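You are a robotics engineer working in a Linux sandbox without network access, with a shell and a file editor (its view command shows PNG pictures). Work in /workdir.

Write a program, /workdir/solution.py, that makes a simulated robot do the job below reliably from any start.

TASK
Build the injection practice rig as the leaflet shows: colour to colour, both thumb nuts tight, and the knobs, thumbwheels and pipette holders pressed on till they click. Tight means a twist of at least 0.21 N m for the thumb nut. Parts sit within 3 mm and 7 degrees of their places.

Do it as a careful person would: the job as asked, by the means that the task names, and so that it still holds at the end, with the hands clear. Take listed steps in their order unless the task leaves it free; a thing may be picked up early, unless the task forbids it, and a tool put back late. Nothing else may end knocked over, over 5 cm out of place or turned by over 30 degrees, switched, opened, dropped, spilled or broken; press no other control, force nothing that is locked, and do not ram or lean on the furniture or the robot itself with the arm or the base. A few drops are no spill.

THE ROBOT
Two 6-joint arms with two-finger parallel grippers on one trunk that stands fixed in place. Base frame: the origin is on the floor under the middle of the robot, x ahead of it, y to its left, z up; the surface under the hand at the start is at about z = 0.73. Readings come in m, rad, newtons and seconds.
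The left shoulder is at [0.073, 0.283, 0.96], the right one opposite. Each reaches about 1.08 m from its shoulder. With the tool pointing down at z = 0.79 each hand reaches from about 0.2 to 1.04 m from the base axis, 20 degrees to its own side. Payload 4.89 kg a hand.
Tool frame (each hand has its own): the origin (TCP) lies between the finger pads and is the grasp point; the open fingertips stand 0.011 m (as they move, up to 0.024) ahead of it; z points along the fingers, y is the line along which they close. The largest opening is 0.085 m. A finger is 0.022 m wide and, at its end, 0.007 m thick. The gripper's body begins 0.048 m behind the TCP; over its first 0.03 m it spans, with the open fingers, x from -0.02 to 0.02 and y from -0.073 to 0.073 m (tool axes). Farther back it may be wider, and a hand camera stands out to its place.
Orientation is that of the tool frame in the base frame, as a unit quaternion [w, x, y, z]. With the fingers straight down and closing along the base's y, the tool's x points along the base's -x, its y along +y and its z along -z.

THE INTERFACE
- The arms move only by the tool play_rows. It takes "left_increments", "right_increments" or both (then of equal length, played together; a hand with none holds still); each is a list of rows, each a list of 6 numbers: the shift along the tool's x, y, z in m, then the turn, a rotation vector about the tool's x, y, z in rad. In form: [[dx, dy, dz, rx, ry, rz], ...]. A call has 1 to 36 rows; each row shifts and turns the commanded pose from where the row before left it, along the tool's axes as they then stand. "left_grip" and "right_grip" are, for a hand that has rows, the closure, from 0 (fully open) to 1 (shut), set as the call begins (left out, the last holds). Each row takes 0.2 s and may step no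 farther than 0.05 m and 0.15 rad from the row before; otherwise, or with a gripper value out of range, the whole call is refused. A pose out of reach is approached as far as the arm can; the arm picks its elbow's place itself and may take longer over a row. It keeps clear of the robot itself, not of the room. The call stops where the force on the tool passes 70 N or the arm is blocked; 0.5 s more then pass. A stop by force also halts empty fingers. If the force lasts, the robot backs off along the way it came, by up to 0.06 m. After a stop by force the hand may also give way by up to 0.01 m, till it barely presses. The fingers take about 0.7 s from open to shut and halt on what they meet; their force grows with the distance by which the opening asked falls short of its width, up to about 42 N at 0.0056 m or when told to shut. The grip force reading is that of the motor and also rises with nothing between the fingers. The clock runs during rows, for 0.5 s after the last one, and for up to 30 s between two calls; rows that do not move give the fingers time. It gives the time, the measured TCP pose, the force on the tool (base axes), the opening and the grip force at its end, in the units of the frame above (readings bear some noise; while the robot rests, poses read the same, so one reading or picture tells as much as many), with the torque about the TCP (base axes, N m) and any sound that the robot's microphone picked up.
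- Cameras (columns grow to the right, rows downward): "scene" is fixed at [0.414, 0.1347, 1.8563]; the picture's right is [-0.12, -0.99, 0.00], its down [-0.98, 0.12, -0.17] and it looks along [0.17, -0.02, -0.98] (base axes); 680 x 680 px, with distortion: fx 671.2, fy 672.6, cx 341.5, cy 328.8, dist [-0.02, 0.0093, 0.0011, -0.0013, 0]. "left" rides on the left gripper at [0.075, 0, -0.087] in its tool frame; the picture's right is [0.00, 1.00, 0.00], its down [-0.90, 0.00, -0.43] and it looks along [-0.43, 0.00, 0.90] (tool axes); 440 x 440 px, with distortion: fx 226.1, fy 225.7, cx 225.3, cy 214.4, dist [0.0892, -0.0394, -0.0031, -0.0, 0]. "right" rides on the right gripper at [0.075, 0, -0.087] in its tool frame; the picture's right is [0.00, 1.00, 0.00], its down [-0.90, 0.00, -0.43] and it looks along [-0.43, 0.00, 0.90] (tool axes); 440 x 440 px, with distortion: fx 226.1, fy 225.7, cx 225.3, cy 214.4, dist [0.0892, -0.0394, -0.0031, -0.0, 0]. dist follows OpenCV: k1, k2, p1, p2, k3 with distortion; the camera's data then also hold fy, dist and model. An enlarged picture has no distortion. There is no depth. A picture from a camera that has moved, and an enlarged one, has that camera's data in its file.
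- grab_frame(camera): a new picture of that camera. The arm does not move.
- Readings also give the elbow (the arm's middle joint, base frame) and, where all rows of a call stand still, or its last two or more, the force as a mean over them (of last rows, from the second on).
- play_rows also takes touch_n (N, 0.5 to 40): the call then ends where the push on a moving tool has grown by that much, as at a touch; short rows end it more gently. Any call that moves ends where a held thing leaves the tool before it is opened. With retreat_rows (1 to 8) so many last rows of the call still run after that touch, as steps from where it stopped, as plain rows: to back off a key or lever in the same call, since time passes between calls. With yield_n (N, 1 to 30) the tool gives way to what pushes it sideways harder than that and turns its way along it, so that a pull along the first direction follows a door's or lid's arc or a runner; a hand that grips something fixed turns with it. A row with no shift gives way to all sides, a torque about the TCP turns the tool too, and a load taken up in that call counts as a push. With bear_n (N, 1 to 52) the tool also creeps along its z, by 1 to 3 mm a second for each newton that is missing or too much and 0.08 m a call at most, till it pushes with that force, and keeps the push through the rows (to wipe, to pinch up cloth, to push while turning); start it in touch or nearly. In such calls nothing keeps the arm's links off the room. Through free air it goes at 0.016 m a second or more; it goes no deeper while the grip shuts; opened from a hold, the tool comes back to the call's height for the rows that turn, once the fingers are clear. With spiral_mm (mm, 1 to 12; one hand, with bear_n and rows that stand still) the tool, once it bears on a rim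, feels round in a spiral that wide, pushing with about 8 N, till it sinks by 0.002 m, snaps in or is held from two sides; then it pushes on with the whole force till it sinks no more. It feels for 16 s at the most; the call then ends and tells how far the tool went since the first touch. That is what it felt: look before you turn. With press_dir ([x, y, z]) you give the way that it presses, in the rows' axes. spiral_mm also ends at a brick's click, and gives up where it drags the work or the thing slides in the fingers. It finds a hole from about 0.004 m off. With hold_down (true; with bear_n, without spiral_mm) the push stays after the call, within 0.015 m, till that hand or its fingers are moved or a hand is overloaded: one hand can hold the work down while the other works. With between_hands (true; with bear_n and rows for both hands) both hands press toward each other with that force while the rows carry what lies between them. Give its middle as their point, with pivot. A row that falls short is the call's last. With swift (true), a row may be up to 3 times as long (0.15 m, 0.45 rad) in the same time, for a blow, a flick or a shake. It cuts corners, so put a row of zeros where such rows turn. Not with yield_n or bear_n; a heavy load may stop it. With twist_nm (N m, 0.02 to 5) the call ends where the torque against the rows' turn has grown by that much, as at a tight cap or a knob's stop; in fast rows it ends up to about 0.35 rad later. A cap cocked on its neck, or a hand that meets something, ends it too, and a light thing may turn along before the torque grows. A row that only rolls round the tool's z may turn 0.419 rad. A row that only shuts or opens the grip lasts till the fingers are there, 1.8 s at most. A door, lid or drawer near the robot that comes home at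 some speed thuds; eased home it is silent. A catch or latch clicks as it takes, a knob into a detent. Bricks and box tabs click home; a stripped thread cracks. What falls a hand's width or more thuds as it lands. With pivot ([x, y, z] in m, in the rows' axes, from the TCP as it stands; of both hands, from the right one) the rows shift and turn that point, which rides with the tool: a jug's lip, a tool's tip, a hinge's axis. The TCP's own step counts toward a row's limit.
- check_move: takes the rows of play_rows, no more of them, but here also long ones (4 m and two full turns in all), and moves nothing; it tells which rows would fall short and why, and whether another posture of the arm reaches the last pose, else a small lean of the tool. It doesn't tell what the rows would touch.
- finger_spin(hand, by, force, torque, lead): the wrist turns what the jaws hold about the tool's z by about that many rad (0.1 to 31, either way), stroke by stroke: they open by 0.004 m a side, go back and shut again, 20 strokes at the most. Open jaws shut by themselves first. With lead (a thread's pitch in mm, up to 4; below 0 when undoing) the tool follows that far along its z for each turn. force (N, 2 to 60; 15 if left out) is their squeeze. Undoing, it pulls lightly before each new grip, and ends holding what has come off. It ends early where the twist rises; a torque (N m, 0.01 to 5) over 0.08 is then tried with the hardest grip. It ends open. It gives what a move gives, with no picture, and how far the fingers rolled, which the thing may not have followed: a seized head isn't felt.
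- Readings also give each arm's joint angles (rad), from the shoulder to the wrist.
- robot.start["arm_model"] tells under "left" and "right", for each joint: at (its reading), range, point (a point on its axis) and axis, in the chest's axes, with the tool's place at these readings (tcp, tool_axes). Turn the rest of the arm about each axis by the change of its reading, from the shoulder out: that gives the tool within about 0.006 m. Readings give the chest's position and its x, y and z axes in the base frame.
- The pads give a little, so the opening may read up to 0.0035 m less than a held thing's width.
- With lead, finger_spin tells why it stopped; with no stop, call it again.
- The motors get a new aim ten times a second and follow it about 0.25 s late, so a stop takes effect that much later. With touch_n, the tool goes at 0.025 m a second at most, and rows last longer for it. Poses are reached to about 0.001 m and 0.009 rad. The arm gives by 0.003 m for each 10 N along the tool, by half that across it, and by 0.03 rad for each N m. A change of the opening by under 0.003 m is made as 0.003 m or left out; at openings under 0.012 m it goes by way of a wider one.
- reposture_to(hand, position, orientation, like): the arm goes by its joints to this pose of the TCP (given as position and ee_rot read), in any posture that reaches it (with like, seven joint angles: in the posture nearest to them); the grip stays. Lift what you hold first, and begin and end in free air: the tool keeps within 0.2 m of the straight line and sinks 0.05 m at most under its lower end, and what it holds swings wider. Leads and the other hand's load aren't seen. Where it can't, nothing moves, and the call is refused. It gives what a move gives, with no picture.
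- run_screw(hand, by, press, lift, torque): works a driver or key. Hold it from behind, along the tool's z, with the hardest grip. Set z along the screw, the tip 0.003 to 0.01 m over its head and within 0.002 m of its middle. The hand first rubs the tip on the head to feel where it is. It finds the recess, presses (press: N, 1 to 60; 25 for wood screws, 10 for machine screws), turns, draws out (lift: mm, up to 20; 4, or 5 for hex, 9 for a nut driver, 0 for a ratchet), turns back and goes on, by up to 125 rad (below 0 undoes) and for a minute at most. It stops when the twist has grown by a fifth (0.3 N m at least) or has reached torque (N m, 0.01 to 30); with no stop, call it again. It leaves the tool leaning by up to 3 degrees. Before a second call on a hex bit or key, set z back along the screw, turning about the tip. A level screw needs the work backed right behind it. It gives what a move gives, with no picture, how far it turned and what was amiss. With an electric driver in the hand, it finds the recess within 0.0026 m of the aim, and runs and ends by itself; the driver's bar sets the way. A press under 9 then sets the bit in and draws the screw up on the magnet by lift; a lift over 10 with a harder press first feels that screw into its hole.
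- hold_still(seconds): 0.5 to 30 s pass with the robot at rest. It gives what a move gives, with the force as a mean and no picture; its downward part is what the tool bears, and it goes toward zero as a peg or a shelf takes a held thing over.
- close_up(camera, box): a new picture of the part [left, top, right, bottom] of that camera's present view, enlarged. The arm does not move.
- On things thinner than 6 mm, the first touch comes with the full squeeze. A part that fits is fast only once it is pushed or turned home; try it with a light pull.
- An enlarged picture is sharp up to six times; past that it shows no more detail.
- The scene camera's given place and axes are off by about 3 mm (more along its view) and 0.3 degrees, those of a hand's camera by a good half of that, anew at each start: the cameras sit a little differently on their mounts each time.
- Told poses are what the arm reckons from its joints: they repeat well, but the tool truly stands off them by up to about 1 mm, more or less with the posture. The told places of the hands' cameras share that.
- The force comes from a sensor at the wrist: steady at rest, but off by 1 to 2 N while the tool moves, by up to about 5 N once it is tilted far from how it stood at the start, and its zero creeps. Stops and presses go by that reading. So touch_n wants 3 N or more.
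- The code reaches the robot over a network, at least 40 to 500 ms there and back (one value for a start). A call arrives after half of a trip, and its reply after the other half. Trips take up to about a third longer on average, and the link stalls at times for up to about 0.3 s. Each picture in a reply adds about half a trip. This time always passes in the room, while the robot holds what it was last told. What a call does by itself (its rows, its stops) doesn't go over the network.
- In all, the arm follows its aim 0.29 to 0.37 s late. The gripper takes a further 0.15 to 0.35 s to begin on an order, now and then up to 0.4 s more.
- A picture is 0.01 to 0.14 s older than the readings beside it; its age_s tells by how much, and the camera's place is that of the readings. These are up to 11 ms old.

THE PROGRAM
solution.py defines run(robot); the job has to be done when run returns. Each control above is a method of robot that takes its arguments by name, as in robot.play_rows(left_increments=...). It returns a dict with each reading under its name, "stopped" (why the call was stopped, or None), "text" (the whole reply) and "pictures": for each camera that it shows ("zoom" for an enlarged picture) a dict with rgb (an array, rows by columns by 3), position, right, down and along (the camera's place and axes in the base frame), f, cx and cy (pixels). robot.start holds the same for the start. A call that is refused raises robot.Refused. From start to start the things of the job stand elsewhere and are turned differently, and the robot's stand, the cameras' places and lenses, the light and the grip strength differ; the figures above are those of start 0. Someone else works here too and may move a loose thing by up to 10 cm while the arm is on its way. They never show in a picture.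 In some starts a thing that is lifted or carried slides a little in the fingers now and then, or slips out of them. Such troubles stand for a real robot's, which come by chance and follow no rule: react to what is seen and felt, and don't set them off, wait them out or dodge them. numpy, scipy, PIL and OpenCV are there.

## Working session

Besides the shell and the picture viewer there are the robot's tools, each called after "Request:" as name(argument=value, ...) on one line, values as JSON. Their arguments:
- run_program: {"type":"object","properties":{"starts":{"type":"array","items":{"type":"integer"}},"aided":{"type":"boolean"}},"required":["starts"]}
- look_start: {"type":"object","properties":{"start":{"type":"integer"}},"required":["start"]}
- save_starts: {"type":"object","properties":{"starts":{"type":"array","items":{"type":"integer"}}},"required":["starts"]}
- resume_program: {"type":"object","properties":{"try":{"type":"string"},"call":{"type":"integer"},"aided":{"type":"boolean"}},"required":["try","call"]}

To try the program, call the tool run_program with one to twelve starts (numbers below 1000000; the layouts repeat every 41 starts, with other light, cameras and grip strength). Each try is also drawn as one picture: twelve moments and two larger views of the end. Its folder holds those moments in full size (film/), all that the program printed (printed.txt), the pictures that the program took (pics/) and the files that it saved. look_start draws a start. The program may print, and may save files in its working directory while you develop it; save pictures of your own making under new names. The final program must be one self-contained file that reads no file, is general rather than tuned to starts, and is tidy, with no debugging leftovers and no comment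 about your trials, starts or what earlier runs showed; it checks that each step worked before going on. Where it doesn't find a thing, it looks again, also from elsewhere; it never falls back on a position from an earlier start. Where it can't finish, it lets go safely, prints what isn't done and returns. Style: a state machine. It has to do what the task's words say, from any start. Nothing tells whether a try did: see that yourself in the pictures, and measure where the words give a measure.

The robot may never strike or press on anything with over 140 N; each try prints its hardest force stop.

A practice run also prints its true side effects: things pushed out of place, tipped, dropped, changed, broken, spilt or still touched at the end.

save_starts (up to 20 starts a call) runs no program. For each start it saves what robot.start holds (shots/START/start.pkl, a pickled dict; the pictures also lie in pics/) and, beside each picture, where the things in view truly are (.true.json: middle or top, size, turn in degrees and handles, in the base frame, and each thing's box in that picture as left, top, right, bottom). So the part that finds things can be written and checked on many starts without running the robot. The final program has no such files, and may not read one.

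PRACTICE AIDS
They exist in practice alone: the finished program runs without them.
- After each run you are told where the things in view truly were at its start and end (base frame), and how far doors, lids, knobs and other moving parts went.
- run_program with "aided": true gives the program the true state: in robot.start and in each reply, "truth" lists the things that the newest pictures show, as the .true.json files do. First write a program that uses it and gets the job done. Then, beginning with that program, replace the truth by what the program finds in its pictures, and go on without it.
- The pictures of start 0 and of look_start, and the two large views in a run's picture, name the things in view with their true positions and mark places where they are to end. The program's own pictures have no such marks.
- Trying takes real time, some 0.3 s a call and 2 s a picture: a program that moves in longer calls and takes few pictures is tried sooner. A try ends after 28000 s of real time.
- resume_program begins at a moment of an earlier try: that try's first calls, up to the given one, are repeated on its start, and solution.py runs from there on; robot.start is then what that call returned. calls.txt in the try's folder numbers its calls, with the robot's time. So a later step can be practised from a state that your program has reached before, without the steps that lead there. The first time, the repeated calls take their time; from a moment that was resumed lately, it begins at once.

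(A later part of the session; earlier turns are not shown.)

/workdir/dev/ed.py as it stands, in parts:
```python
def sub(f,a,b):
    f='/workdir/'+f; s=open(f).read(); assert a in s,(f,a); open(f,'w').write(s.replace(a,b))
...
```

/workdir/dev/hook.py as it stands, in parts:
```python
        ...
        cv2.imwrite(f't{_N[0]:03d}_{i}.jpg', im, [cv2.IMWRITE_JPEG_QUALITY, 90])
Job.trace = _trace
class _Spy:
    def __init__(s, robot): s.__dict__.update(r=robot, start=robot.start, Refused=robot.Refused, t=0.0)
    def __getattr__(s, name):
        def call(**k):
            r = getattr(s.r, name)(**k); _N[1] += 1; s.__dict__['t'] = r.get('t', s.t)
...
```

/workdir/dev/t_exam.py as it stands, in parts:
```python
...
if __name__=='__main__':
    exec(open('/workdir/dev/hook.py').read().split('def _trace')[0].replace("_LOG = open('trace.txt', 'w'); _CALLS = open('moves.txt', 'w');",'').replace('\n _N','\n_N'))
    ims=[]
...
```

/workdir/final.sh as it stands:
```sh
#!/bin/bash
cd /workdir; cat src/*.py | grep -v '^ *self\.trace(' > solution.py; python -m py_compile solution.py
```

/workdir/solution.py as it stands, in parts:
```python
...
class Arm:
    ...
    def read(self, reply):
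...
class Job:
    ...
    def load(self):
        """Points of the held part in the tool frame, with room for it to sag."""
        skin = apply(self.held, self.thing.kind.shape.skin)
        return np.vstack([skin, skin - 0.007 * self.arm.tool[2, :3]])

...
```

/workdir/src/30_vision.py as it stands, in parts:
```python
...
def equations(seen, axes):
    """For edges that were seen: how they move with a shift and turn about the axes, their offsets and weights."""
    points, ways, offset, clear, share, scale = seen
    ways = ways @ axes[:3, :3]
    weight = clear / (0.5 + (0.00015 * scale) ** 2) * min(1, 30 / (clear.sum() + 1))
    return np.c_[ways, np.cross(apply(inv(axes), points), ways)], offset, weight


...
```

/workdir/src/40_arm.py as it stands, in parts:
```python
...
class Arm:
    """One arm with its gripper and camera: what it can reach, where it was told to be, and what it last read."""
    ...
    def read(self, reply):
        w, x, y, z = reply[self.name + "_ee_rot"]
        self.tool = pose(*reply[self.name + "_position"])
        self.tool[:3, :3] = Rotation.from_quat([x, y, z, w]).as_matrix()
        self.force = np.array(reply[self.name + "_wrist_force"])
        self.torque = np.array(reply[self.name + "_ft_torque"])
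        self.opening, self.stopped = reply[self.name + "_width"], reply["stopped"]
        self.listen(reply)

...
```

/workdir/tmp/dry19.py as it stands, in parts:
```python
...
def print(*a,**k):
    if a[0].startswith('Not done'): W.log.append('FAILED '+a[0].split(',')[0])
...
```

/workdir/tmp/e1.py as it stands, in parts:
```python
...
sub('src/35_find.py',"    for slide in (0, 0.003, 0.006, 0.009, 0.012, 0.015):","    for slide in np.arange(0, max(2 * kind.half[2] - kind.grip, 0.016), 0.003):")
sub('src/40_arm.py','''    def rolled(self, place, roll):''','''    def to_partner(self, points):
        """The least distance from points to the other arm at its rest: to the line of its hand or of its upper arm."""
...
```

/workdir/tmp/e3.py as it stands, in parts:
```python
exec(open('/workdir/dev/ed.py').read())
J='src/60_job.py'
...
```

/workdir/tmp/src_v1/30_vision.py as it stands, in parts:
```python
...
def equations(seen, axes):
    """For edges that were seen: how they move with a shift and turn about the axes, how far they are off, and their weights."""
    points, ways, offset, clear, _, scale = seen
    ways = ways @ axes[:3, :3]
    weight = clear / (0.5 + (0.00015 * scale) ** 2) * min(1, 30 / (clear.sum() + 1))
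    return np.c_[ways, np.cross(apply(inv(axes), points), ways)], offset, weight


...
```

Request:
run_program(starts=[54,55,56,57,58,60,61,62,66], aided=true)

```text
start 54: the program ran to its end; ended at 1129 s after 466 calls; force stops 0; side effects: none; picture: runs/036_start54/film.png
truly, at the start (base frame, m): injection rig base middle [0.709, 0.133, 0.776], turned -91.0 degrees; riser block middle [0.837, 0.495, 0.737], turned -65.0 degrees; teal coarse drive middle [0.503, 0.37, 0.745], turned 131.0 degrees; fine drive middle [0.631, 0.505, 0.739], turned 138.0 degrees; gold holder arm middle [0.512, 0.231, 0.74], turned 114.0 degrees; teal injector barrel middle [1.033, 0.36, 0.757], turned -152.0 degrees; riser block middle [0.918, -0.187, 0.737], turned 74.0 degrees; red coarse drive middle [0.546, -0.096, 0.745], turned 118.0 degrees; fine drive middle [0.852, -0.2, 0.739], turned -46.0 degrees; gold holder arm middle [0.64, -0.18, 0.74], turned -47.0 degrees; red injector barrel middle [0.594, 0.052, 0.757], turned -82.0 degrees; round stage insert middle [0.731, 0.355, 0.737], turned -76.0 degrees; practice dish middle [0.864, -0.064, 0.736], turned -102.0 degrees; thumb nut middle [0.692, 0.439, 0.738], turned 167.0 degrees; blue drive knob middle [0.813, 0.419, 0.739], turned 58.0 degrees; black injector thumbwheel middle [0.625, 0.339, 0.738], turned 70.0 degrees
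truly, at the end (base frame, m): injection rig base middle [0.709, 0.133, 0.776], turned -91.0 degrees; riser block middle [0.742, 0.263, 0.753], turned -91.0 degrees; teal coarse drive middle [0.724, 0.264, 0.775], turned -91.0 degrees; fine drive middle [0.742, 0.262, 0.791], turned -92.0 degrees; gold holder arm middle [0.741, 0.251, 0.81], turned -92.0 degrees; teal injector barrel middle [0.669, 0.204, 0.773], turned -108.0 degrees; riser block middle [0.736, 0.002, 0.753], turned 88.0 degrees; red coarse drive middle [0.719, 0.002, 0.775], turned -91.0 degrees; fine drive middle [0.736, 0.003, 0.791], turned 88.0 degrees; gold holder arm middle [0.737, 0.013, 0.81], turned 89.0 degrees; red injector barrel middle [0.666, 0.064, 0.773], turned -165.0 degrees; round stage insert middle [0.739, 0.133, 0.756], turned -70.0 degrees; practice dish middle [0.739, 0.133, 0.765], turned 120.0 degrees; thumb nut middle [0.742, 0.272, 0.82], turned -30.0 degrees; blue drive knob middle [0.706, 0.273, 0.791], turned -43.0 degrees; black injector thumbwheel middle [0.669, 0.204, 0.8], turned -20.0 degrees
thumb nut on the teal side: tight at 0.28 N m
thumb nut on the red side: tight at 0.35 N m
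The rig is built.

start 55: the program ran to its end; ended at 1095 s after 499 calls; force stops 0; side effects: none; picture: runs/036_start55/film.png
truly, at the start (base frame, m): injection rig base middle [0.766, 0.27, 0.776], turned -83.0 degrees; riser block middle [0.819, 0.608, 0.737], turned 150.0 degrees; teal coarse drive middle [0.687, 0.621, 0.745], turned 8.0 degrees; fine drive middle [0.496, 0.404, 0.739], turned -136.0 degrees; gold holder arm middle [0.633, 0.241, 0.74], turned -145.0 degrees; teal injector barrel middle [0.764, 0.553, 0.757], turned -118.0 degrees; riser block middle [0.646, 0.164, 0.737], turned -109.0 degrees; red coarse drive middle [0.642, -0.159, 0.745], turned -141.0 degrees; fine drive middle [0.658, 0.032, 0.739], turned -136.0 degrees; gold holder arm middle [0.901, -0.056, 0.74], turned -97.0 degrees; red injector barrel middle [0.933, 0.042, 0.757], turned -131.0 degrees; round stage insert middle [0.86, 0.459, 0.737], turned -83.0 degrees; practice dish middle [0.849, 0.071, 0.736], turned -54.0 degrees; thumb nut middle [0.9, 0.637, 0.738], turned -65.0 degrees; blue drive knob middle [0.604, 0.449, 0.739], turned -10.0 degrees; black injector thumbwheel middle [0.65, 0.482, 0.738], turned 101.0 degrees
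truly, at the end (base frame, m): injection rig base middle [0.765, 0.27, 0.776], turned -83.0 degrees; riser block middle [0.78, 0.403, 0.753], turned -83.0 degrees; teal coarse drive middle [0.763, 0.402, 0.775], turned -84.0 degrees; fine drive middle [0.781, 0.403, 0.791], turned -84.0 degrees; gold holder arm middle [0.781, 0.392, 0.81], turned -84.0 degrees; teal injector barrel middle [0.716, 0.335, 0.773], turned -76.0 degrees; riser block middle [0.81, 0.144, 0.753], turned 97.0 degrees; red coarse drive middle [0.794, 0.142, 0.775], turned -83.0 degrees; fine drive middle [0.811, 0.145, 0.791], turned 96.0 degrees; gold holder arm middle [0.808, 0.156, 0.81], turned 97.0 degrees; red injector barrel middle [0.732, 0.196, 0.773], turned 38.0 degrees; round stage insert middle [0.795, 0.273, 0.756], turned -109.0 degrees; practice dish middle [0.795, 0.273, 0.765], turned -108.0 degrees; thumb nut middle [0.779, 0.413, 0.82], turned 107.0 degrees; blue drive knob middle [0.743, 0.408, 0.791], turned 46.0 degrees; black injector thumbwheel middle [0.716, 0.335, 0.8], turned -161.0 degrees
gold arm on the red side: the part slipped out
thumb nut on the teal side: tight at 0.33 N m
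thumb nut on the red side: tight at 0.29 N m
The rig is built.

start 56: the program ran to its end; ended at 1221 s after 514 calls; force stops 0; side effects: none; picture: runs/036_start56/film.png
truly, at the start (base frame, m): injection rig base middle [0.624, 0.094, 0.776], turned -96.0 degrees; riser block middle [0.665, 0.303, 0.737], turned -134.0 degrees; teal coarse drive middle [0.467, 0.317, 0.745], turned 159.0 degrees; fine drive middle [0.459, 0.166, 0.739], turned -36.0 degrees; gold holder arm middle [0.724, 0.395, 0.74], turned 40.0 degrees; teal injector barrel middle [0.586, 0.303, 0.757], turned 150.0 degrees; riser block middle [0.608, -0.147, 0.737], turned 23.0 degrees; red coarse drive middle [0.417, -0.067, 0.745], turned 95.0 degrees; fine drive middle [0.478, 0.059, 0.739], turned -110.0 degrees; gold holder arm middle [0.478, -0.169, 0.74], turned -98.0 degrees; red injector barrel middle [0.742, -0.267, 0.757], turned -76.0 degrees; round stage insert middle [0.772, 0.288, 0.737], turned -54.0 degrees; practice dish middle [0.53, -0.229, 0.736], turned -19.0 degrees; thumb nut middle [0.649, 0.42, 0.738], turned -87.0 degrees; blue drive knob middle [0.855, 0.405, 0.739], turned 158.0 degrees; black injector thumbwheel middle [0.917, 0.378, 0.738], turned 164.0 degrees
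truly, at the end (base frame, m): injection rig base middle [0.624, 0.094, 0.776], turned -97.0 degrees; riser block middle [0.669, 0.219, 0.753], turned -96.0 degrees; teal coarse drive middle [0.651, 0.222, 0.775], turned -97.0 degrees; fine drive middle [0.669, 0.219, 0.791], turned -97.0 degrees; gold holder arm middle [0.667, 0.208, 0.81], turned -97.0 degrees; teal injector barrel middle [0.59, 0.169, 0.773], turned -173.0 degrees; red coarse drive middle [0.622, -0.038, 0.775], turned -96.0 degrees; fine drive middle [0.639, -0.038, 0.791], turned 83.0 degrees; gold holder arm middle [0.64, -0.028, 0.81], turned 84.0 degrees; red injector barrel middle [0.574, 0.029, 0.773], turned 27.0 degrees; round stage insert middle [0.654, 0.09, 0.756], turned -152.0 degrees; practice dish middle [0.654, 0.09, 0.765], turned -26.0 degrees; thumb nut middle [0.669, 0.229, 0.82], turned 160.0 degrees; blue drive knob middle [0.633, 0.234, 0.791], turned 82.0 degrees; black injector thumbwheel middle [0.59, 0.169, 0.8], turned 85.0 degrees; teal pipette holder middle [0.66, 0.146, 0.809], turned -97.0 degrees
stage insert: the part slipped out
teal coarse drive on the teal side: the part slipped out
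thumb nut on the teal side: the part slipped out
thumb nut on the teal side: tight at 0.29 N m
thumb nut on the red side: tight at 0.30 N m
thumbwheel on the red side: the part slipped out
The rig is built.

start 57: the program ran to its end; ended at 1097 s after 510 calls; force stops 0; side effects: none; picture: runs/036_start57/film.png
truly, at the start (base frame, m): injection rig base middle [0.698, 0.144, 0.776], turned -90.0 degrees; riser block middle [0.781, 0.5, 0.737], turned -139.0 degrees; teal coarse drive middle [0.547, 0.33, 0.745], turned 159.0 degrees; fine drive middle [0.581, 0.225, 0.739], turned 68.0 degrees; gold holder arm middle [0.651, 0.423, 0.74], turned -179.0 degrees; teal injector barrel middle [0.764, 0.36, 0.757], turned 21.0 degrees; riser block middle [0.55, -0.243, 0.737], turned 6.0 degrees; red coarse drive middle [0.731, -0.141, 0.745], turned 49.0 degrees; fine drive middle [0.496, 0.083, 0.739], turned -116.0 degrees; gold holder arm middle [0.574, 0.081, 0.74], turned -145.0 degrees; red injector barrel middle [0.546, -0.09, 0.757], turned -113.0 degrees; round stage insert middle [0.868, 0.345, 0.737], turned -77.0 degrees; practice dish middle [0.897, -0.129, 0.736], turned 7.0 degrees; thumb nut middle [0.475, 0.522, 0.738], turned 103.0 degrees; blue drive knob middle [0.563, 0.411, 0.739], turned -104.0 degrees; black injector thumbwheel middle [0.884, 0.443, 0.738], turned -150.0 degrees
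truly, at the end (base frame, m): injection rig base middle [0.698, 0.143, 0.776], turned -90.0 degrees; riser block middle [0.729, 0.273, 0.753], turned -91.0 degrees; teal coarse drive middle [0.712, 0.274, 0.775], turned -91.0 degrees; fine drive middle [0.729, 0.273, 0.791], turned -92.0 degrees; gold holder arm middle [0.728, 0.262, 0.81], turned -90.0 degrees; teal injector barrel middle [0.657, 0.213, 0.773], turned 109.0 degrees; red coarse drive middle [0.71, 0.012, 0.775], turned -91.0 degrees; fine drive middle [0.727, 0.013, 0.791], turned 90.0 degrees; gold holder arm middle [0.727, 0.024, 0.81], turned 89.0 degrees; red injector barrel middle [0.655, 0.073, 0.773], turned 66.0 degrees; round stage insert middle [0.728, 0.142, 0.756], turned 120.0 degrees; practice dish middle [0.728, 0.142, 0.765], turned 13.0 degrees; thumb nut middle [0.729, 0.283, 0.82], turned 93.0 degrees; blue drive knob middle [0.693, 0.283, 0.791], turned -67.0 degrees; black injector thumbwheel middle [0.657, 0.213, 0.8], turned -24.0 degrees; teal pipette holder middle [0.728, 0.2, 0.809], turned -91.0 degrees
thumb nut on the teal side: the part slipped out
thumb nut on the teal side: tight at 0.34 N m
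thumb nut on the red side: tight at 0.30 N m
The rig is built.

start 58: the program ran to its end; ended at 1015 s after 457 calls; force stops 0; side effects: none; picture: runs/036_start58/film.png
truly, at the start (base frame, m): injection rig base middle [0.632, 0.133, 0.776], turned -91.0 degrees; riser block middle [0.659, 0.347, 0.737], turned -50.0 degrees; teal coarse drive middle [0.379, 0.235, 0.745], turned -1.0 degrees; fine drive middle [0.545, 0.427, 0.739], turned -55.0 degrees; gold holder arm middle [0.636, 0.425, 0.74], turned -17.0 degrees; teal injector barrel middle [0.468, 0.147, 0.757], turned 127.0 degrees; riser block middle [0.718, -0.161, 0.737], turned -154.0 degrees; red coarse drive middle [0.433, -0.073, 0.745], turned 41.0 degrees; fine drive middle [0.573, -0.093, 0.739], turned -23.0 degrees; gold holder arm middle [0.492, -0.202, 0.74], turned -13.0 degrees; red injector barrel middle [0.578, -0.195, 0.757], turned -172.0 degrees; round stage insert middle [0.765, 0.278, 0.737], turned -92.0 degrees; practice dish middle [0.782, -0.098, 0.736], turned -52.0 degrees; thumb nut middle [0.905, 0.313, 0.738], turned -151.0 degrees; blue drive knob middle [0.618, 0.487, 0.739], turned -153.0 degrees; black injector thumbwheel middle [0.785, 0.379, 0.738], turned 21.0 degrees
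truly, at the end (base frame, m): injection rig base middle [0.632, 0.133, 0.776], turned -91.0 degrees; riser block middle [0.664, 0.263, 0.753], turned -91.0 degrees; teal coarse drive middle [0.647, 0.264, 0.775], turned -91.0 degrees; fine drive middle [0.664, 0.263, 0.791], turned -91.0 degrees; gold holder arm middle [0.664, 0.252, 0.81], turned -92.0 degrees; teal injector barrel middle [0.592, 0.204, 0.773], turned -110.0 degrees; red coarse drive middle [0.642, 0.002, 0.775], turned -91.0 degrees; fine drive middle [0.66, 0.003, 0.791], turned 89.0 degrees; gold holder arm middle [0.66, 0.014, 0.81], turned 89.0 degrees; red injector barrel middle [0.589, 0.064, 0.773], turned 94.0 degrees; round stage insert middle [0.662, 0.133, 0.756], turned -86.0 degrees; practice dish middle [0.662, 0.133, 0.765], turned 4.0 degrees; thumb nut middle [0.664, 0.273, 0.82], turned 134.0 degrees; blue drive knob middle [0.628, 0.273, 0.791], turned 26.0 degrees; black injector thumbwheel middle [0.592, 0.204, 0.8], turned 129.0 degrees; teal pipette holder middle [0.663, 0.189, 0.809], turned -91.0 degrees
thumb nut on the teal side: tight at 0.32 N m
thumb nut on the red side: tight at 0.31 N m
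The rig is built.

start 60: the program ran to its end; ended at 1215 s after 495 calls; force stops 0; side effects: none; picture: runs/036_start60/film.png
truly, at the start (base frame, m): injection rig base middle [0.488, 0.253, 0.776], turned -10.0 degrees; riser block middle [0.653, 0.593, 0.737], turned 74.0 degrees; teal coarse drive middle [0.525, 0.58, 0.745], turned -130.0 degrees; fine drive middle [0.548, 0.469, 0.739], turned 150.0 degrees; gold holder arm middle [0.769, 0.463, 0.74], turned 172.0 degrees; teal injector barrel middle [0.654, 0.497, 0.757], turned -101.0 degrees; riser block middle [0.549, -0.093, 0.737], turned 36.0 degrees; red coarse drive middle [0.676, 0.073, 0.745], turned -162.0 degrees; fine drive middle [0.764, 0.063, 0.739], turned 166.0 degrees; gold holder arm middle [0.48, 0.087, 0.74], turned 60.0 degrees; red injector barrel middle [0.909, -0.062, 0.757], turned 162.0 degrees; round stage insert middle [0.866, 0.482, 0.737], turned 103.0 degrees; practice dish middle [0.55, 0.054, 0.736], turned -165.0 degrees; thumb nut middle [0.87, 0.596, 0.738], turned 11.0 degrees; blue drive knob middle [0.822, 0.576, 0.739], turned 106.0 degrees; black injector thumbwheel middle [0.638, 0.414, 0.738], turned -142.0 degrees
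truly, at the end (base frame, m): injection rig base middle [0.487, 0.251, 0.776], turned -9.0 degrees; riser block middle [0.364, 0.302, 0.753], turned -9.0 degrees; teal coarse drive middle [0.36, 0.284, 0.775], turned -9.0 degrees; fine drive middle [0.364, 0.301, 0.791], turned -10.0 degrees; gold holder arm middle [0.374, 0.3, 0.81], turned -9.0 degrees; teal injector barrel middle [0.412, 0.221, 0.773], turned 2.0 degrees; red coarse drive middle [0.619, 0.243, 0.775], turned -9.0 degrees; fine drive middle [0.62, 0.259, 0.791], turned 171.0 degrees; gold holder arm middle [0.609, 0.262, 0.81], turned 171.0 degrees; red injector barrel middle [0.55, 0.197, 0.773], turned 108.0 degrees; round stage insert middle [0.492, 0.28, 0.756], turned -135.0 degrees; practice dish middle [0.493, 0.28, 0.765], turned -124.0 degrees; thumb nut middle [0.354, 0.303, 0.82], turned 34.0 degrees; blue drive knob middle [0.348, 0.267, 0.791], turned 110.0 degrees; black injector thumbwheel middle [0.412, 0.221, 0.8], turned 84.0 degrees; teal pipette holder middle [0.436, 0.289, 0.809], turned -10.0 degrees
thumb nut on the teal side: tight at 0.31 N m
thumb nut on the red side: tight at 0.32 N m
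The rig is built.

start 61: the program ran to its end; ended at 988 s after 455 calls; force stops 0; side effects: none; picture: runs/036_start61/film.png
truly, at the start (base frame, m): injection rig base middle [0.621, 0.127, 0.776], turned -89.0 degrees; riser block middle [0.359, 0.186, 0.737], turned -149.0 degrees; teal coarse drive middle [0.525, 0.447, 0.745], turned -172.0 degrees; fine drive middle [0.74, 0.513, 0.739], turned 125.0 degrees; gold holder arm middle [0.638, 0.423, 0.74], turned -56.0 degrees; teal injector barrel middle [0.527, 0.344, 0.757], turned 147.0 degrees; riser block middle [0.551, -0.148, 0.737], turned 53.0 degrees; red coarse drive middle [0.49, -0.047, 0.745], turned -167.0 degrees; fine drive middle [0.667, -0.098, 0.739], turned -89.0 degrees; gold holder arm middle [0.843, -0.13, 0.74], turned 170.0 degrees; red injector barrel middle [0.796, -0.075, 0.757], turned -51.0 degrees; round stage insert middle [0.69, 0.339, 0.737], turned -93.0 degrees; practice dish middle [0.571, -0.079, 0.736], turned -161.0 degrees; thumb nut middle [0.752, 0.334, 0.738], turned -91.0 degrees; blue drive knob middle [0.733, 0.411, 0.739], turned 153.0 degrees; black injector thumbwheel middle [0.63, 0.497, 0.738], turned 110.0 degrees
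truly, at the end (base frame, m): injection rig base middle [0.621, 0.127, 0.776], turned -89.0 degrees; riser block middle [0.648, 0.258, 0.753], turned -88.0 degrees; teal coarse drive middle [0.631, 0.258, 0.775], turned -89.0 degrees; fine drive middle [0.648, 0.257, 0.791], turned -89.0 degrees; gold holder arm middle [0.649, 0.246, 0.81], turned -89.0 degrees; teal injector barrel middle [0.578, 0.196, 0.773], turned -24.0 degrees; red coarse drive middle [0.637, -0.004, 0.775], turned -89.0 degrees; fine drive middle [0.654, -0.003, 0.791], turned 91.0 degrees; gold holder arm middle [0.654, 0.009, 0.81], turned 91.0 degrees; red injector barrel middle [0.58, 0.056, 0.773], turned 105.0 degrees; round stage insert middle [0.651, 0.127, 0.756], turned 26.0 degrees; practice dish middle [0.651, 0.127, 0.765], turned 57.0 degrees; thumb nut middle [0.648, 0.268, 0.82], turned 48.0 degrees; blue drive knob middle [0.612, 0.267, 0.791], turned -137.0 degrees; black injector thumbwheel middle [0.578, 0.196, 0.8], turned -166.0 degrees; teal pipette holder middle [0.65, 0.184, 0.809], turned -89.0 degrees
thumb nut on the teal side: tight at 0.33 N m
thumb nut on the red side: tight at 0.33 N m
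The rig is built.

start 62: the program ran to its end; ended at 899 s after 438 calls; force stops 0; side effects: none; picture: runs/036_start62/film.png
truly, at the start (base frame, m): injection rig base middle [0.551, 0.158, 0.776], turned -179.0 degrees; riser block middle [0.594, 0.461, 0.737], turned 170.0 degrees; teal coarse drive middle [0.685, 0.415, 0.745], turned -53.0 degrees; fine drive middle [0.505, 0.412, 0.739], turned 137.0 degrees; gold holder arm middle [0.515, 0.295, 0.74], turned 126.0 degrees; teal injector barrel middle [0.678, 0.276, 0.757], turned -97.0 degrees; riser block middle [0.509, 0.019, 0.737], turned 13.0 degrees; red coarse drive middle [0.521, -0.286, 0.745], turned 39.0 degrees; fine drive middle [0.737, 0.024, 0.739], turned -3.0 degrees; gold holder arm middle [0.651, -0.126, 0.74], turned -158.0 degrees; red injector barrel middle [0.571, -0.182, 0.757], turned -82.0 degrees; round stage insert middle [0.809, 0.319, 0.737], turned -31.0 degrees; practice dish middle [0.651, 0.032, 0.736], turned -20.0 degrees; thumb nut middle [0.77, 0.453, 0.738], turned -83.0 degrees; blue drive knob middle [0.977, 0.452, 0.739], turned -176.0 degrees; black injector thumbwheel middle [0.594, 0.314, 0.738], turned -84.0 degrees
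truly, at the end (base frame, m): injection rig base middle [0.551, 0.158, 0.776], turned -179.0 degrees; riser block middle [0.683, 0.132, 0.753], turned -179.0 degrees; teal coarse drive middle [0.682, 0.148, 0.775], turned -179.0 degrees; fine drive middle [0.682, 0.132, 0.791], turned -179.0 degrees; gold holder arm middle [0.671, 0.131, 0.81], turned -178.0 degrees; teal injector barrel middle [0.621, 0.202, 0.773], turned -40.0 degrees; riser block middle [0.422, 0.125, 0.753], turned 2.0 degrees; red coarse drive middle [0.42, 0.142, 0.775], turned -178.0 degrees; fine drive middle [0.422, 0.124, 0.791], turned 1.0 degrees; gold holder arm middle [0.434, 0.125, 0.81], turned 1.0 degrees; red injector barrel middle [0.48, 0.198, 0.773], turned 76.0 degrees; round stage insert middle [0.552, 0.128, 0.756], turned 145.0 degrees; practice dish middle [0.552, 0.128, 0.765], turned -7.0 degrees; thumb nut middle [0.692, 0.132, 0.82], turned 65.0 degrees; blue drive knob middle [0.691, 0.168, 0.791], turned -160.0 degrees; black injector thumbwheel middle [0.621, 0.202, 0.8], turned 5.0 degrees
thumb nut on the teal side: tight at 0.30 N m
thumb nut on the red side: tight at 0.31 N m
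The rig is built.

start 66: the program ran to its end; ended at 1056 s after 447 calls; force stops 0; side effects: none; picture: runs/036_start66/film.png
truly, at the start (base frame, m): injection rig base middle [0.591, 0.231, 0.776], turned -83.0 degrees; riser block middle [0.652, 0.512, 0.737], turned 122.0 degrees; teal coarse drive middle [0.545, 0.446, 0.745], turned -129.0 degrees; fine drive middle [0.367, 0.454, 0.739], turned 154.0 degrees; gold holder arm middle [0.463, 0.268, 0.74], turned 54.0 degrees; teal injector barrel middle [0.509, 0.571, 0.757], turned -110.0 degrees; riser block middle [0.582, -0.007, 0.737], turned 173.0 degrees; red coarse drive middle [0.426, 0.041, 0.745], turned 39.0 degrees; fine drive middle [0.522, -0.183, 0.739], turned 38.0 degrees; gold holder arm middle [0.667, -0.007, 0.74], turned 57.0 degrees; red injector barrel middle [0.491, -0.099, 0.757], turned -34.0 degrees; round stage insert middle [0.702, 0.413, 0.737], turned -101.0 degrees; practice dish middle [0.47, 0.177, 0.736], turned -93.0 degrees; thumb nut middle [0.577, 0.616, 0.738], turned 154.0 degrees; blue drive knob middle [0.639, 0.608, 0.739], turned -112.0 degrees; black injector thumbwheel middle [0.749, 0.521, 0.738], turned 24.0 degrees
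truly, at the end (base frame, m): injection rig base middle [0.59, 0.231, 0.776], turned -83.0 degrees; riser block middle [0.604, 0.363, 0.753], turned -83.0 degrees; teal coarse drive middle [0.588, 0.363, 0.775], turned -83.0 degrees; fine drive middle [0.604, 0.364, 0.791], turned -83.0 degrees; gold holder arm middle [0.606, 0.352, 0.81], turned -83.0 degrees; teal injector barrel middle [0.541, 0.295, 0.773], turned -31.0 degrees; red coarse drive middle [0.619, 0.103, 0.775], turned -83.0 degrees; fine drive middle [0.636, 0.105, 0.791], turned 97.0 degrees; gold holder arm middle [0.635, 0.117, 0.81], turned 97.0 degrees; red injector barrel middle [0.558, 0.156, 0.773], turned 101.0 degrees; round stage insert middle [0.62, 0.234, 0.756], turned 131.0 degrees; practice dish middle [0.62, 0.234, 0.765], turned 69.0 degrees; thumb nut middle [0.603, 0.373, 0.82], turned -36.0 degrees; blue drive knob middle [0.568, 0.37, 0.791], turned 169.0 degrees; black injector thumbwheel middle [0.541, 0.295, 0.8], turned 142.0 degrees; teal pipette holder middle [0.614, 0.29, 0.809], turned -82.0 degrees
thumb nut on the teal side: tight at 0.32 N m
thumb nut on the red side: tight at 0.33 N m
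The rig is built.
```

```bash
cd /workdir; python dev/brief.py '036*' | grep -v -E 'None: (inspect.00 ?)+$|^  last' | grep -v -E ': R[0-9]+[lr]-?[0-9]+ a\.[789][0-9] P[0-9]+[lr]0 a\.[789][0-9] (T |pu )?v\.[789][0-9]$' | cut -c1-240
```

```text
## 036_start54
  60 real=330 dish: P9l5 a.90 P11l5 a.90 v.81
  99 real=516 riser red: P30r0 a.87 low[70.9 59.7 -4.1] v.76
## 036_start55
  60 real=293 dish: P9l0 a.91 v.59
  185 real=914 gold arm red: R74r5 a.92 P78l0 a.91 !the_part_slipped_out s.92 e.89^ P84l0 a.93 v.92
## 036_start56
  46 real=208 stage insert: P2l0 a.75 !the_part_slipped_out s.82 e.81^ P8l0 a.72 v.85
  122 real=676 teal coarse drive teal: P37l0 a.93 !the_part_slipped_out s.88 e.89^ P43l0 a.93 v.93
  232 real=1295 thumb nut teal: R89l-15 a.90 P93l0 a.89 !the_part_slipped_out s.78 e.85^ P99l2 a.82 T v.91
  467 real=3519 thumbwheel red: P189l0 a.89 !the_part_slipped_out s.89 e.92^ P195l0 a.88 pu v.86
## 036_start57
  46 real=204 stage insert: P2l0 a.11 s.92 e.76^ P6l-5 a.83 v.87
  170 real=826 fine drive red: P60l0 a.92 low[41.7 30.6 0.7] v.88
  213 real=1067 thumb nut teal: R81l-20 a.86 !the_part_slipped_out s.91 e.72/-1.00 R87l54 a.73 e.78/-0.01 R92l51 a.69 e.82^ P97l1 a.91 T v.91
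## 036_start58
## 036_start60
  46 real=230 stage insert: P2l0 a.08 s.58 e.84^ P6l0 a.82 v.84
## 036_start61
  73 real=369 riser teal: P17l0 a.16 s.90 e.84^ P21l0 a.92 v.92
## 036_start62
  425 real=2870 None: inspect.00 inspect.56
## 036_start66
```

View /workdir/runs/036_start56/film.png

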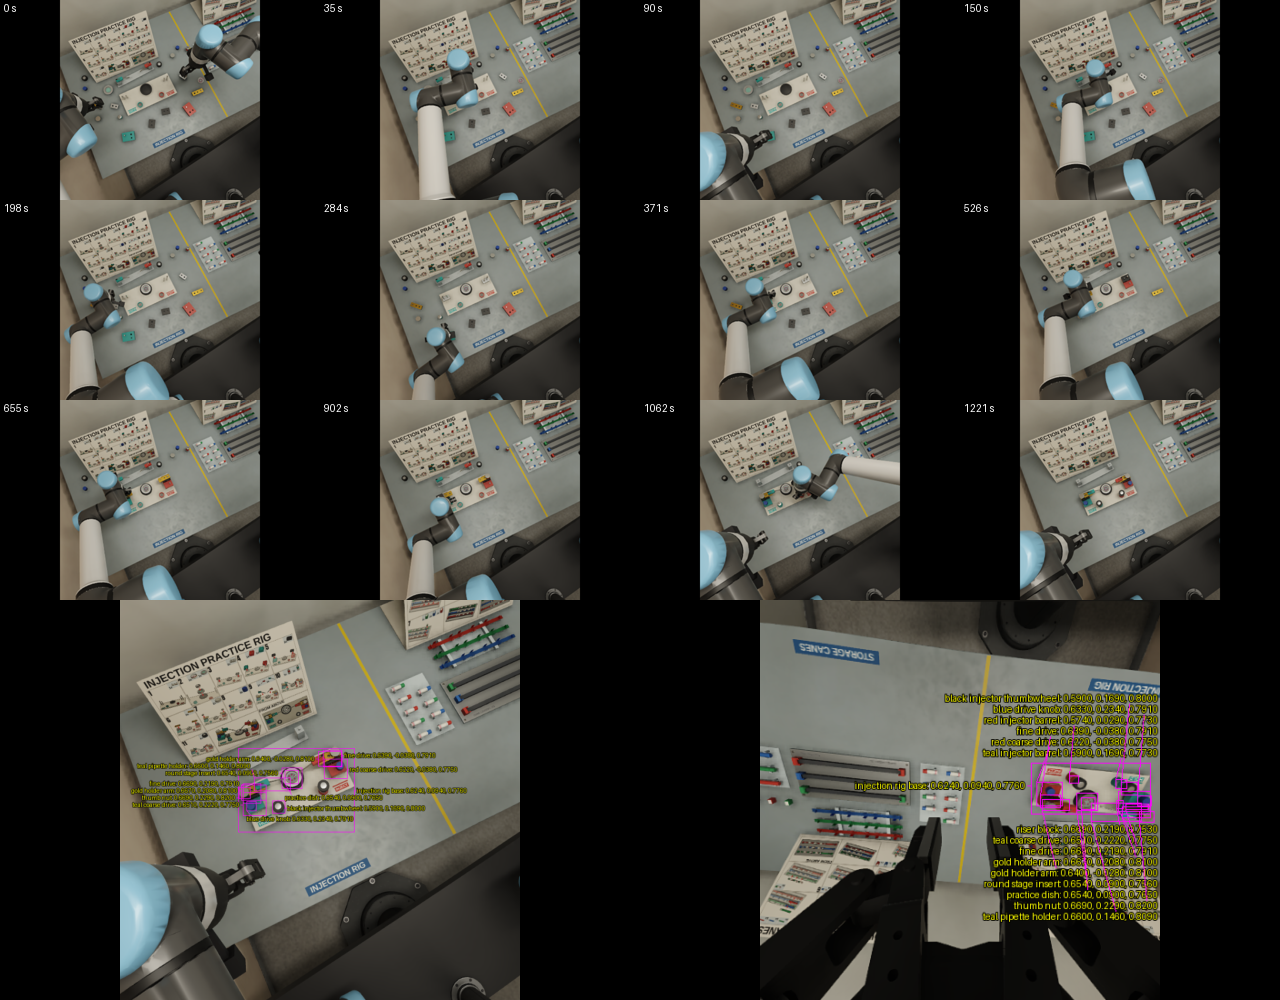

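```bash
cd /workdir && ./final.sh && grep -nE 'trace|truth|open\(|pickle|imwrite|#.*(start|trial|run )' solution.py; grep -n 'print(' solution.py; python - <<'E'
import ast,re,collections
s=open('solution.py').read(); t=ast.parse(s)
words=collections.Counter(re.findall(r'\w+',s))
names={n.name for n in ast.walk(t) if isinstance(n,(ast.FunctionDef,ast.ClassDef))}|{n.id for n in ast.walk(t) if isinstance(n,ast.Name) and isinstance(n.ctx,ast.Store)}|{n.attr for n in ast.walk(t) if isinstance(n,ast.Attribute) and isinstance(n.ctx,ast.Store)}
print('used once:',[n for n in names if words[n]<2])
for f in ast.walk(t):
    if isinstance(f,ast.FunctionDef):
        st={n.id for n in ast.walk(f) if isinstance(n,ast.Name) and isinstance(n.ctx,ast.Store)}|{a.arg for a in f.args.args}
        ld={n.id for n in ast.walk(f) if isinstance(n,ast.Name) and isinstance(n.ctx,ast.Load)}
        if st-ld-{'_','self'}: print(f.name,st-ld-{'_','self'})
st={n.attr for n in ast.walk(t) if isinstance(n,ast.Attribute) and isinstance(n.ctx,ast.Store)}; ld={n.attr for n in ast.walk(t) if isinstance(n,ast.Attribute) and isinstance(n.ctx,ast.Load)}
print('attrs never read:',st-ld)
E
wc solution.py; ls tmp/*leaf* runs/00[0-3]*/ 2>/dev/null | head -30
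```

```text
1614:                print(f"{self.step.name}: {trouble}")
2032:        print(f"{self.step.name}: tight at {twists[-2]:.2f} N m")
2128:        print("Not done: " + ", ".join(left) if left else "The rig is built.")
used once: []
equations {'share'}
attrs never read: {'force'}
  2132  13013 105778 solution.py
tmp/leaf.pkl

runs/002_start0/:
calls.txt
film.png
pics
printed.txt
solution.py
```

```bash
cd /workdir && python - <<'E'
exec(open('dev/ed.py').read())
sub('src/40_arm.py','        self.force = np.array(reply[self.name + "_wrist_force"])\n','')
sub('src/30_vision.py','    points, ways, offset, clear, share, scale = seen','    points, ways, offset, clear, _, scale = seen')
sub('dev/hook.py','Job.trace = _trace\n','''Job.trace = _trace
_read = Arm.read
def _read_force(self, reply): _read(self, reply); self.force = np.array(reply[self.name + "_wrist_force"])
Arm.read = _read_force
''')
E
./final.sh; cp solution.py tmp/final_v1.py; python - <<'E'
import pickle
d=pickle.load(open('/workdir/tmp/leaf.pkl','rb')); print(type(d), len(d))
E
ls runs/002_start0/pics | grep png | head -20; ls runs | head -4
```

```text
<class 'dict'> 26
001_zoom.png
002_zoom.png
004_zoom.png
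005_zoom.png
006_zoom.png
007_zoom.png
008_zoom.png
009_zoom.png
002_start0
004_start5
005_start5
006_start5
```

```bash
cd /workdir && python - <<'E'
import cv2,glob,numpy as np
fs=sorted(glob.glob('runs/002_start0/pics/*.png'))
ims=[cv2.resize(cv2.imread(f),(250,250)) for f in fs]
print(cv2.imread(fs[0]).shape)
cv2.imwrite('tmp/a.png',np.vstack([np.hstack(ims[:4]),np.hstack(ims[4:])]))
E
```

```text
(680, 680, 3)
```

View /workdir/tmp/a.png

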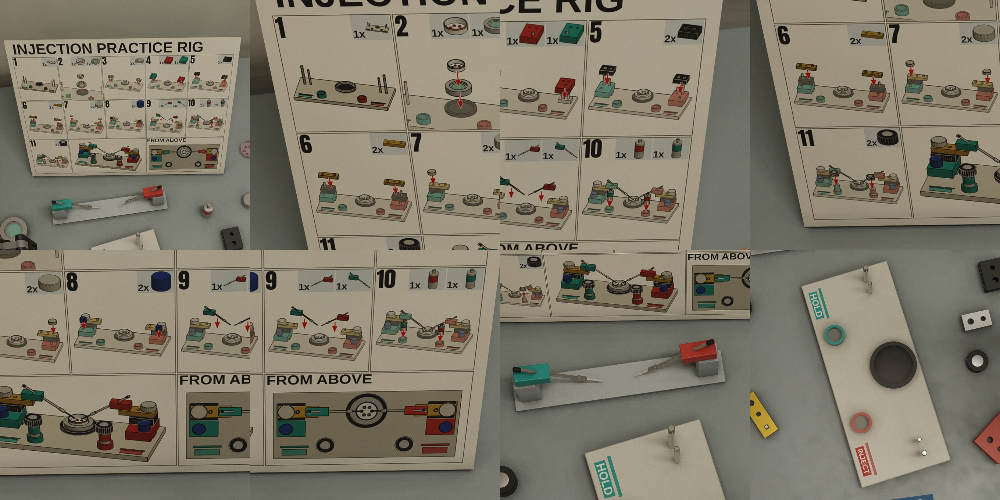

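Request:
run_program(starts=[26,27,28,29,30,31,32,33,34,35,36,37], aided=false)

```text
start 26: the simulator could not run this start; take another

start 27: the simulator could not run this start; take another

start 28: the simulator could not run this start; take another

start 29: the program ran to its end; ended at 1174 s after 489 calls; force stops 0; side effects: none; picture: runs/037_start29/film.png
truly, at the start (base frame, m): injection rig base middle [0.574, 0.143, 0.776], turned 148.0 degrees; riser block middle [0.769, 0.45, 0.737], turned -23.0 degrees; teal coarse drive middle [0.676, 0.473, 0.745], turned -51.0 degrees; fine drive middle [1.019, 0.453, 0.739], turned -139.0 degrees; gold holder arm middle [0.488, 0.347, 0.74], turned -62.0 degrees; teal injector barrel middle [0.595, 0.364, 0.757], turned 115.0 degrees; riser block middle [0.702, -0.175, 0.737], turned 80.0 degrees; red coarse drive middle [0.537, -0.066, 0.745], turned -86.0 degrees; fine drive middle [0.703, -0.061, 0.739], turned 104.0 degrees; gold holder arm middle [0.548, -0.148, 0.74], turned -117.0 degrees; red injector barrel middle [0.838, -0.03, 0.757], turned 18.0 degrees; round stage insert middle [0.752, 0.379, 0.737], turned -87.0 degrees; practice dish middle [0.858, -0.17, 0.736], turned -35.0 degrees; thumb nut middle [0.911, 0.457, 0.738], turned 106.0 degrees; blue drive knob middle [0.823, 0.391, 0.739], turned 121.0 degrees; black injector thumbwheel middle [0.496, 0.432, 0.738], turned -79.0 degrees
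truly, at the end (base frame, m): injection rig base middle [0.574, 0.141, 0.776], turned 148.0 degrees; riser block middle [0.669, 0.047, 0.753], turned 148.0 degrees; teal coarse drive middle [0.678, 0.06, 0.775], turned 149.0 degrees; fine drive middle [0.668, 0.047, 0.791], turned 148.0 degrees; gold holder arm middle [0.659, 0.052, 0.81], turned 148.0 degrees; teal injector barrel middle [0.656, 0.139, 0.773], turned 28.0 degrees; riser block middle [0.448, 0.184, 0.753], turned -32.0 degrees; red coarse drive middle [0.455, 0.198, 0.775], turned 148.0 degrees; fine drive middle [0.447, 0.184, 0.791], turned -32.0 degrees; gold holder arm middle [0.457, 0.178, 0.81], turned -32.0 degrees; red injector barrel middle [0.537, 0.213, 0.773], turned -61.0 degrees; round stage insert middle [0.558, 0.115, 0.756], turned -70.0 degrees; practice dish middle [0.558, 0.115, 0.765], turned -4.0 degrees; thumb nut middle [0.677, 0.041, 0.82], turned -95.0 degrees; blue drive knob middle [0.695, 0.072, 0.791], turned 132.0 degrees; black injector thumbwheel middle [0.656, 0.139, 0.8], turned -114.0 degrees
thumb nut on the teal side: tight at 0.41 N m
thumb nut on the red side: tight at 0.29 N m
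The rig is built.

start 30: the simulator could not run this start; take another

start 31: the simulator could not run this start; take another

start 32: the simulator could not run this start; take another

start 33: the simulator could not run this start; take another

start 34: the simulator could not run this start; take another

start 35: the simulator could not run this start; take another

start 36: the simulator could not run this start; take another

start 37: the simulator could not run this start; take another
```

```bash
cd /workdir; ls -d runs/037*; for d in runs/037*; do echo $d $(ls $d | tr '\n' ' '); done; ls -l --time-style=full-iso runs/037_start29 | cut -c24-; free -m; df -h /workdir /tmp | tail -2; cmp solution.py tmp/final_v1.py && echo same
```

```text
runs/037_start26
runs/037_start27
runs/037_start28
runs/037_start29
runs/037_start30
runs/037_start31
runs/037_start32
runs/037_start33
runs/037_start34
runs/037_start35
runs/037_start36
runs/037_start37
runs/037_start26 pics printed.txt solution.py
runs/037_start27 pics printed.txt solution.py
runs/037_start28 pics printed.txt solution.py
runs/037_start29 calls.txt film film.png pics printed.txt solution.py
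runs/037_start30 pics printed.txt solution.py
runs/037_start31 pics printed.txt solution.py
runs/037_start32 pics printed.txt solution.py
runs/037_start33 pics printed.txt solution.py
runs/037_start34 pics printed.txt solution.py
runs/037_start35 pics printed.txt solution.py
runs/037_start36 pics printed.txt solution.py
runs/037_start37 pics printed.txt solution.py

t   10554 1970-01-01 00:00:00.000000000 +0000 calls.txt
t    4096 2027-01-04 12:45:15.039140947 +0000 film
t 1126175 1970-01-01 00:00:00.000000000 +0000 film.png
t   12288 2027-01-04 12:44:14.391138730 +0000 pics
t     109 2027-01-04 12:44:18.779138890 +0000 printed.txt
t  105709 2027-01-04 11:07:11.418346598 +0000 solution.py
               total        used        free      shared  buff/cache   available
Mem:            3984         371        3633          13         207        3612
Swap:              0           0           0
/dev/vda        252G  4.4G   77G   6% /
/dev/vda        252G  4.4G   77G   6% /
same
```

```bash
cd /workdir && for d in runs/037*; do echo "${d##*_} n=$(ls $d/pics | grep -c png) first=$(stat -c %z $d/pics/$(ls $d/pics | head -1) | cut -c12-19) last=$(stat -c %y $d/pics | cut -c12-19) $(ls $d/pics | tail -1) | $(stat -c %y $d/printed.txt | cut -c12-19) $(tr '\n' ';' < $d/printed.txt | cut -c1-330)"; done; for d in runs/036_start5[456]; do echo "${d##*_} n=$(ls $d/pics | grep -c png) $(stat -c %y $d/solution.py | cut -c12-19) $(stat -c %y $d/pics | cut -c12-19)"; done
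```

```text
start26 n=32 first=11:07:11 last=11:08:53 056_zoom.png | 11:07:11 
start27 n=32 first=11:07:30 last=11:09:02 055_zoom.png | 11:07:30 
start28 n=32 first=11:07:55 last=11:10:03 056_zoom.png | 11:07:55 
start29 n=123 first=11:07:11 last=12:44:14 540_zoom.png | 12:44:18 thumb nut on the teal side: tight at 0.41 N m;thumb nut on the red side: tight at 0.29 N m;The rig is built.;
start30 n=32 first=11:07:32 last=11:09:14 055_zoom.png | 11:07:32 
start31 n=32 first=11:07:10 last=11:08:48 055_zoom.png | 11:07:10 
start32 n=32 first=11:07:29 last=11:08:54 054_zoom.png | 11:07:29 
start33 n=32 first=11:07:54 last=11:09:34 054_zoom.png | 11:07:54 
start34 n=32 first=11:07:52 last=11:09:25 054_zoom.png | 11:07:52 
start35 n=32 first=11:07:10 last=11:08:42 055_zoom.png | 11:07:10 
start36 n=32 first=11:07:30 last=11:08:53 054_zoom.png | 11:07:30 
start37 n=32 first=11:07:48 last=11:09:25 054_zoom.png | 11:07:48 
start54 n=124 09:38:50 10:36:28
start55 n=131 09:38:51 10:35:05
start56 n=148 09:38:50 10:40:48
```

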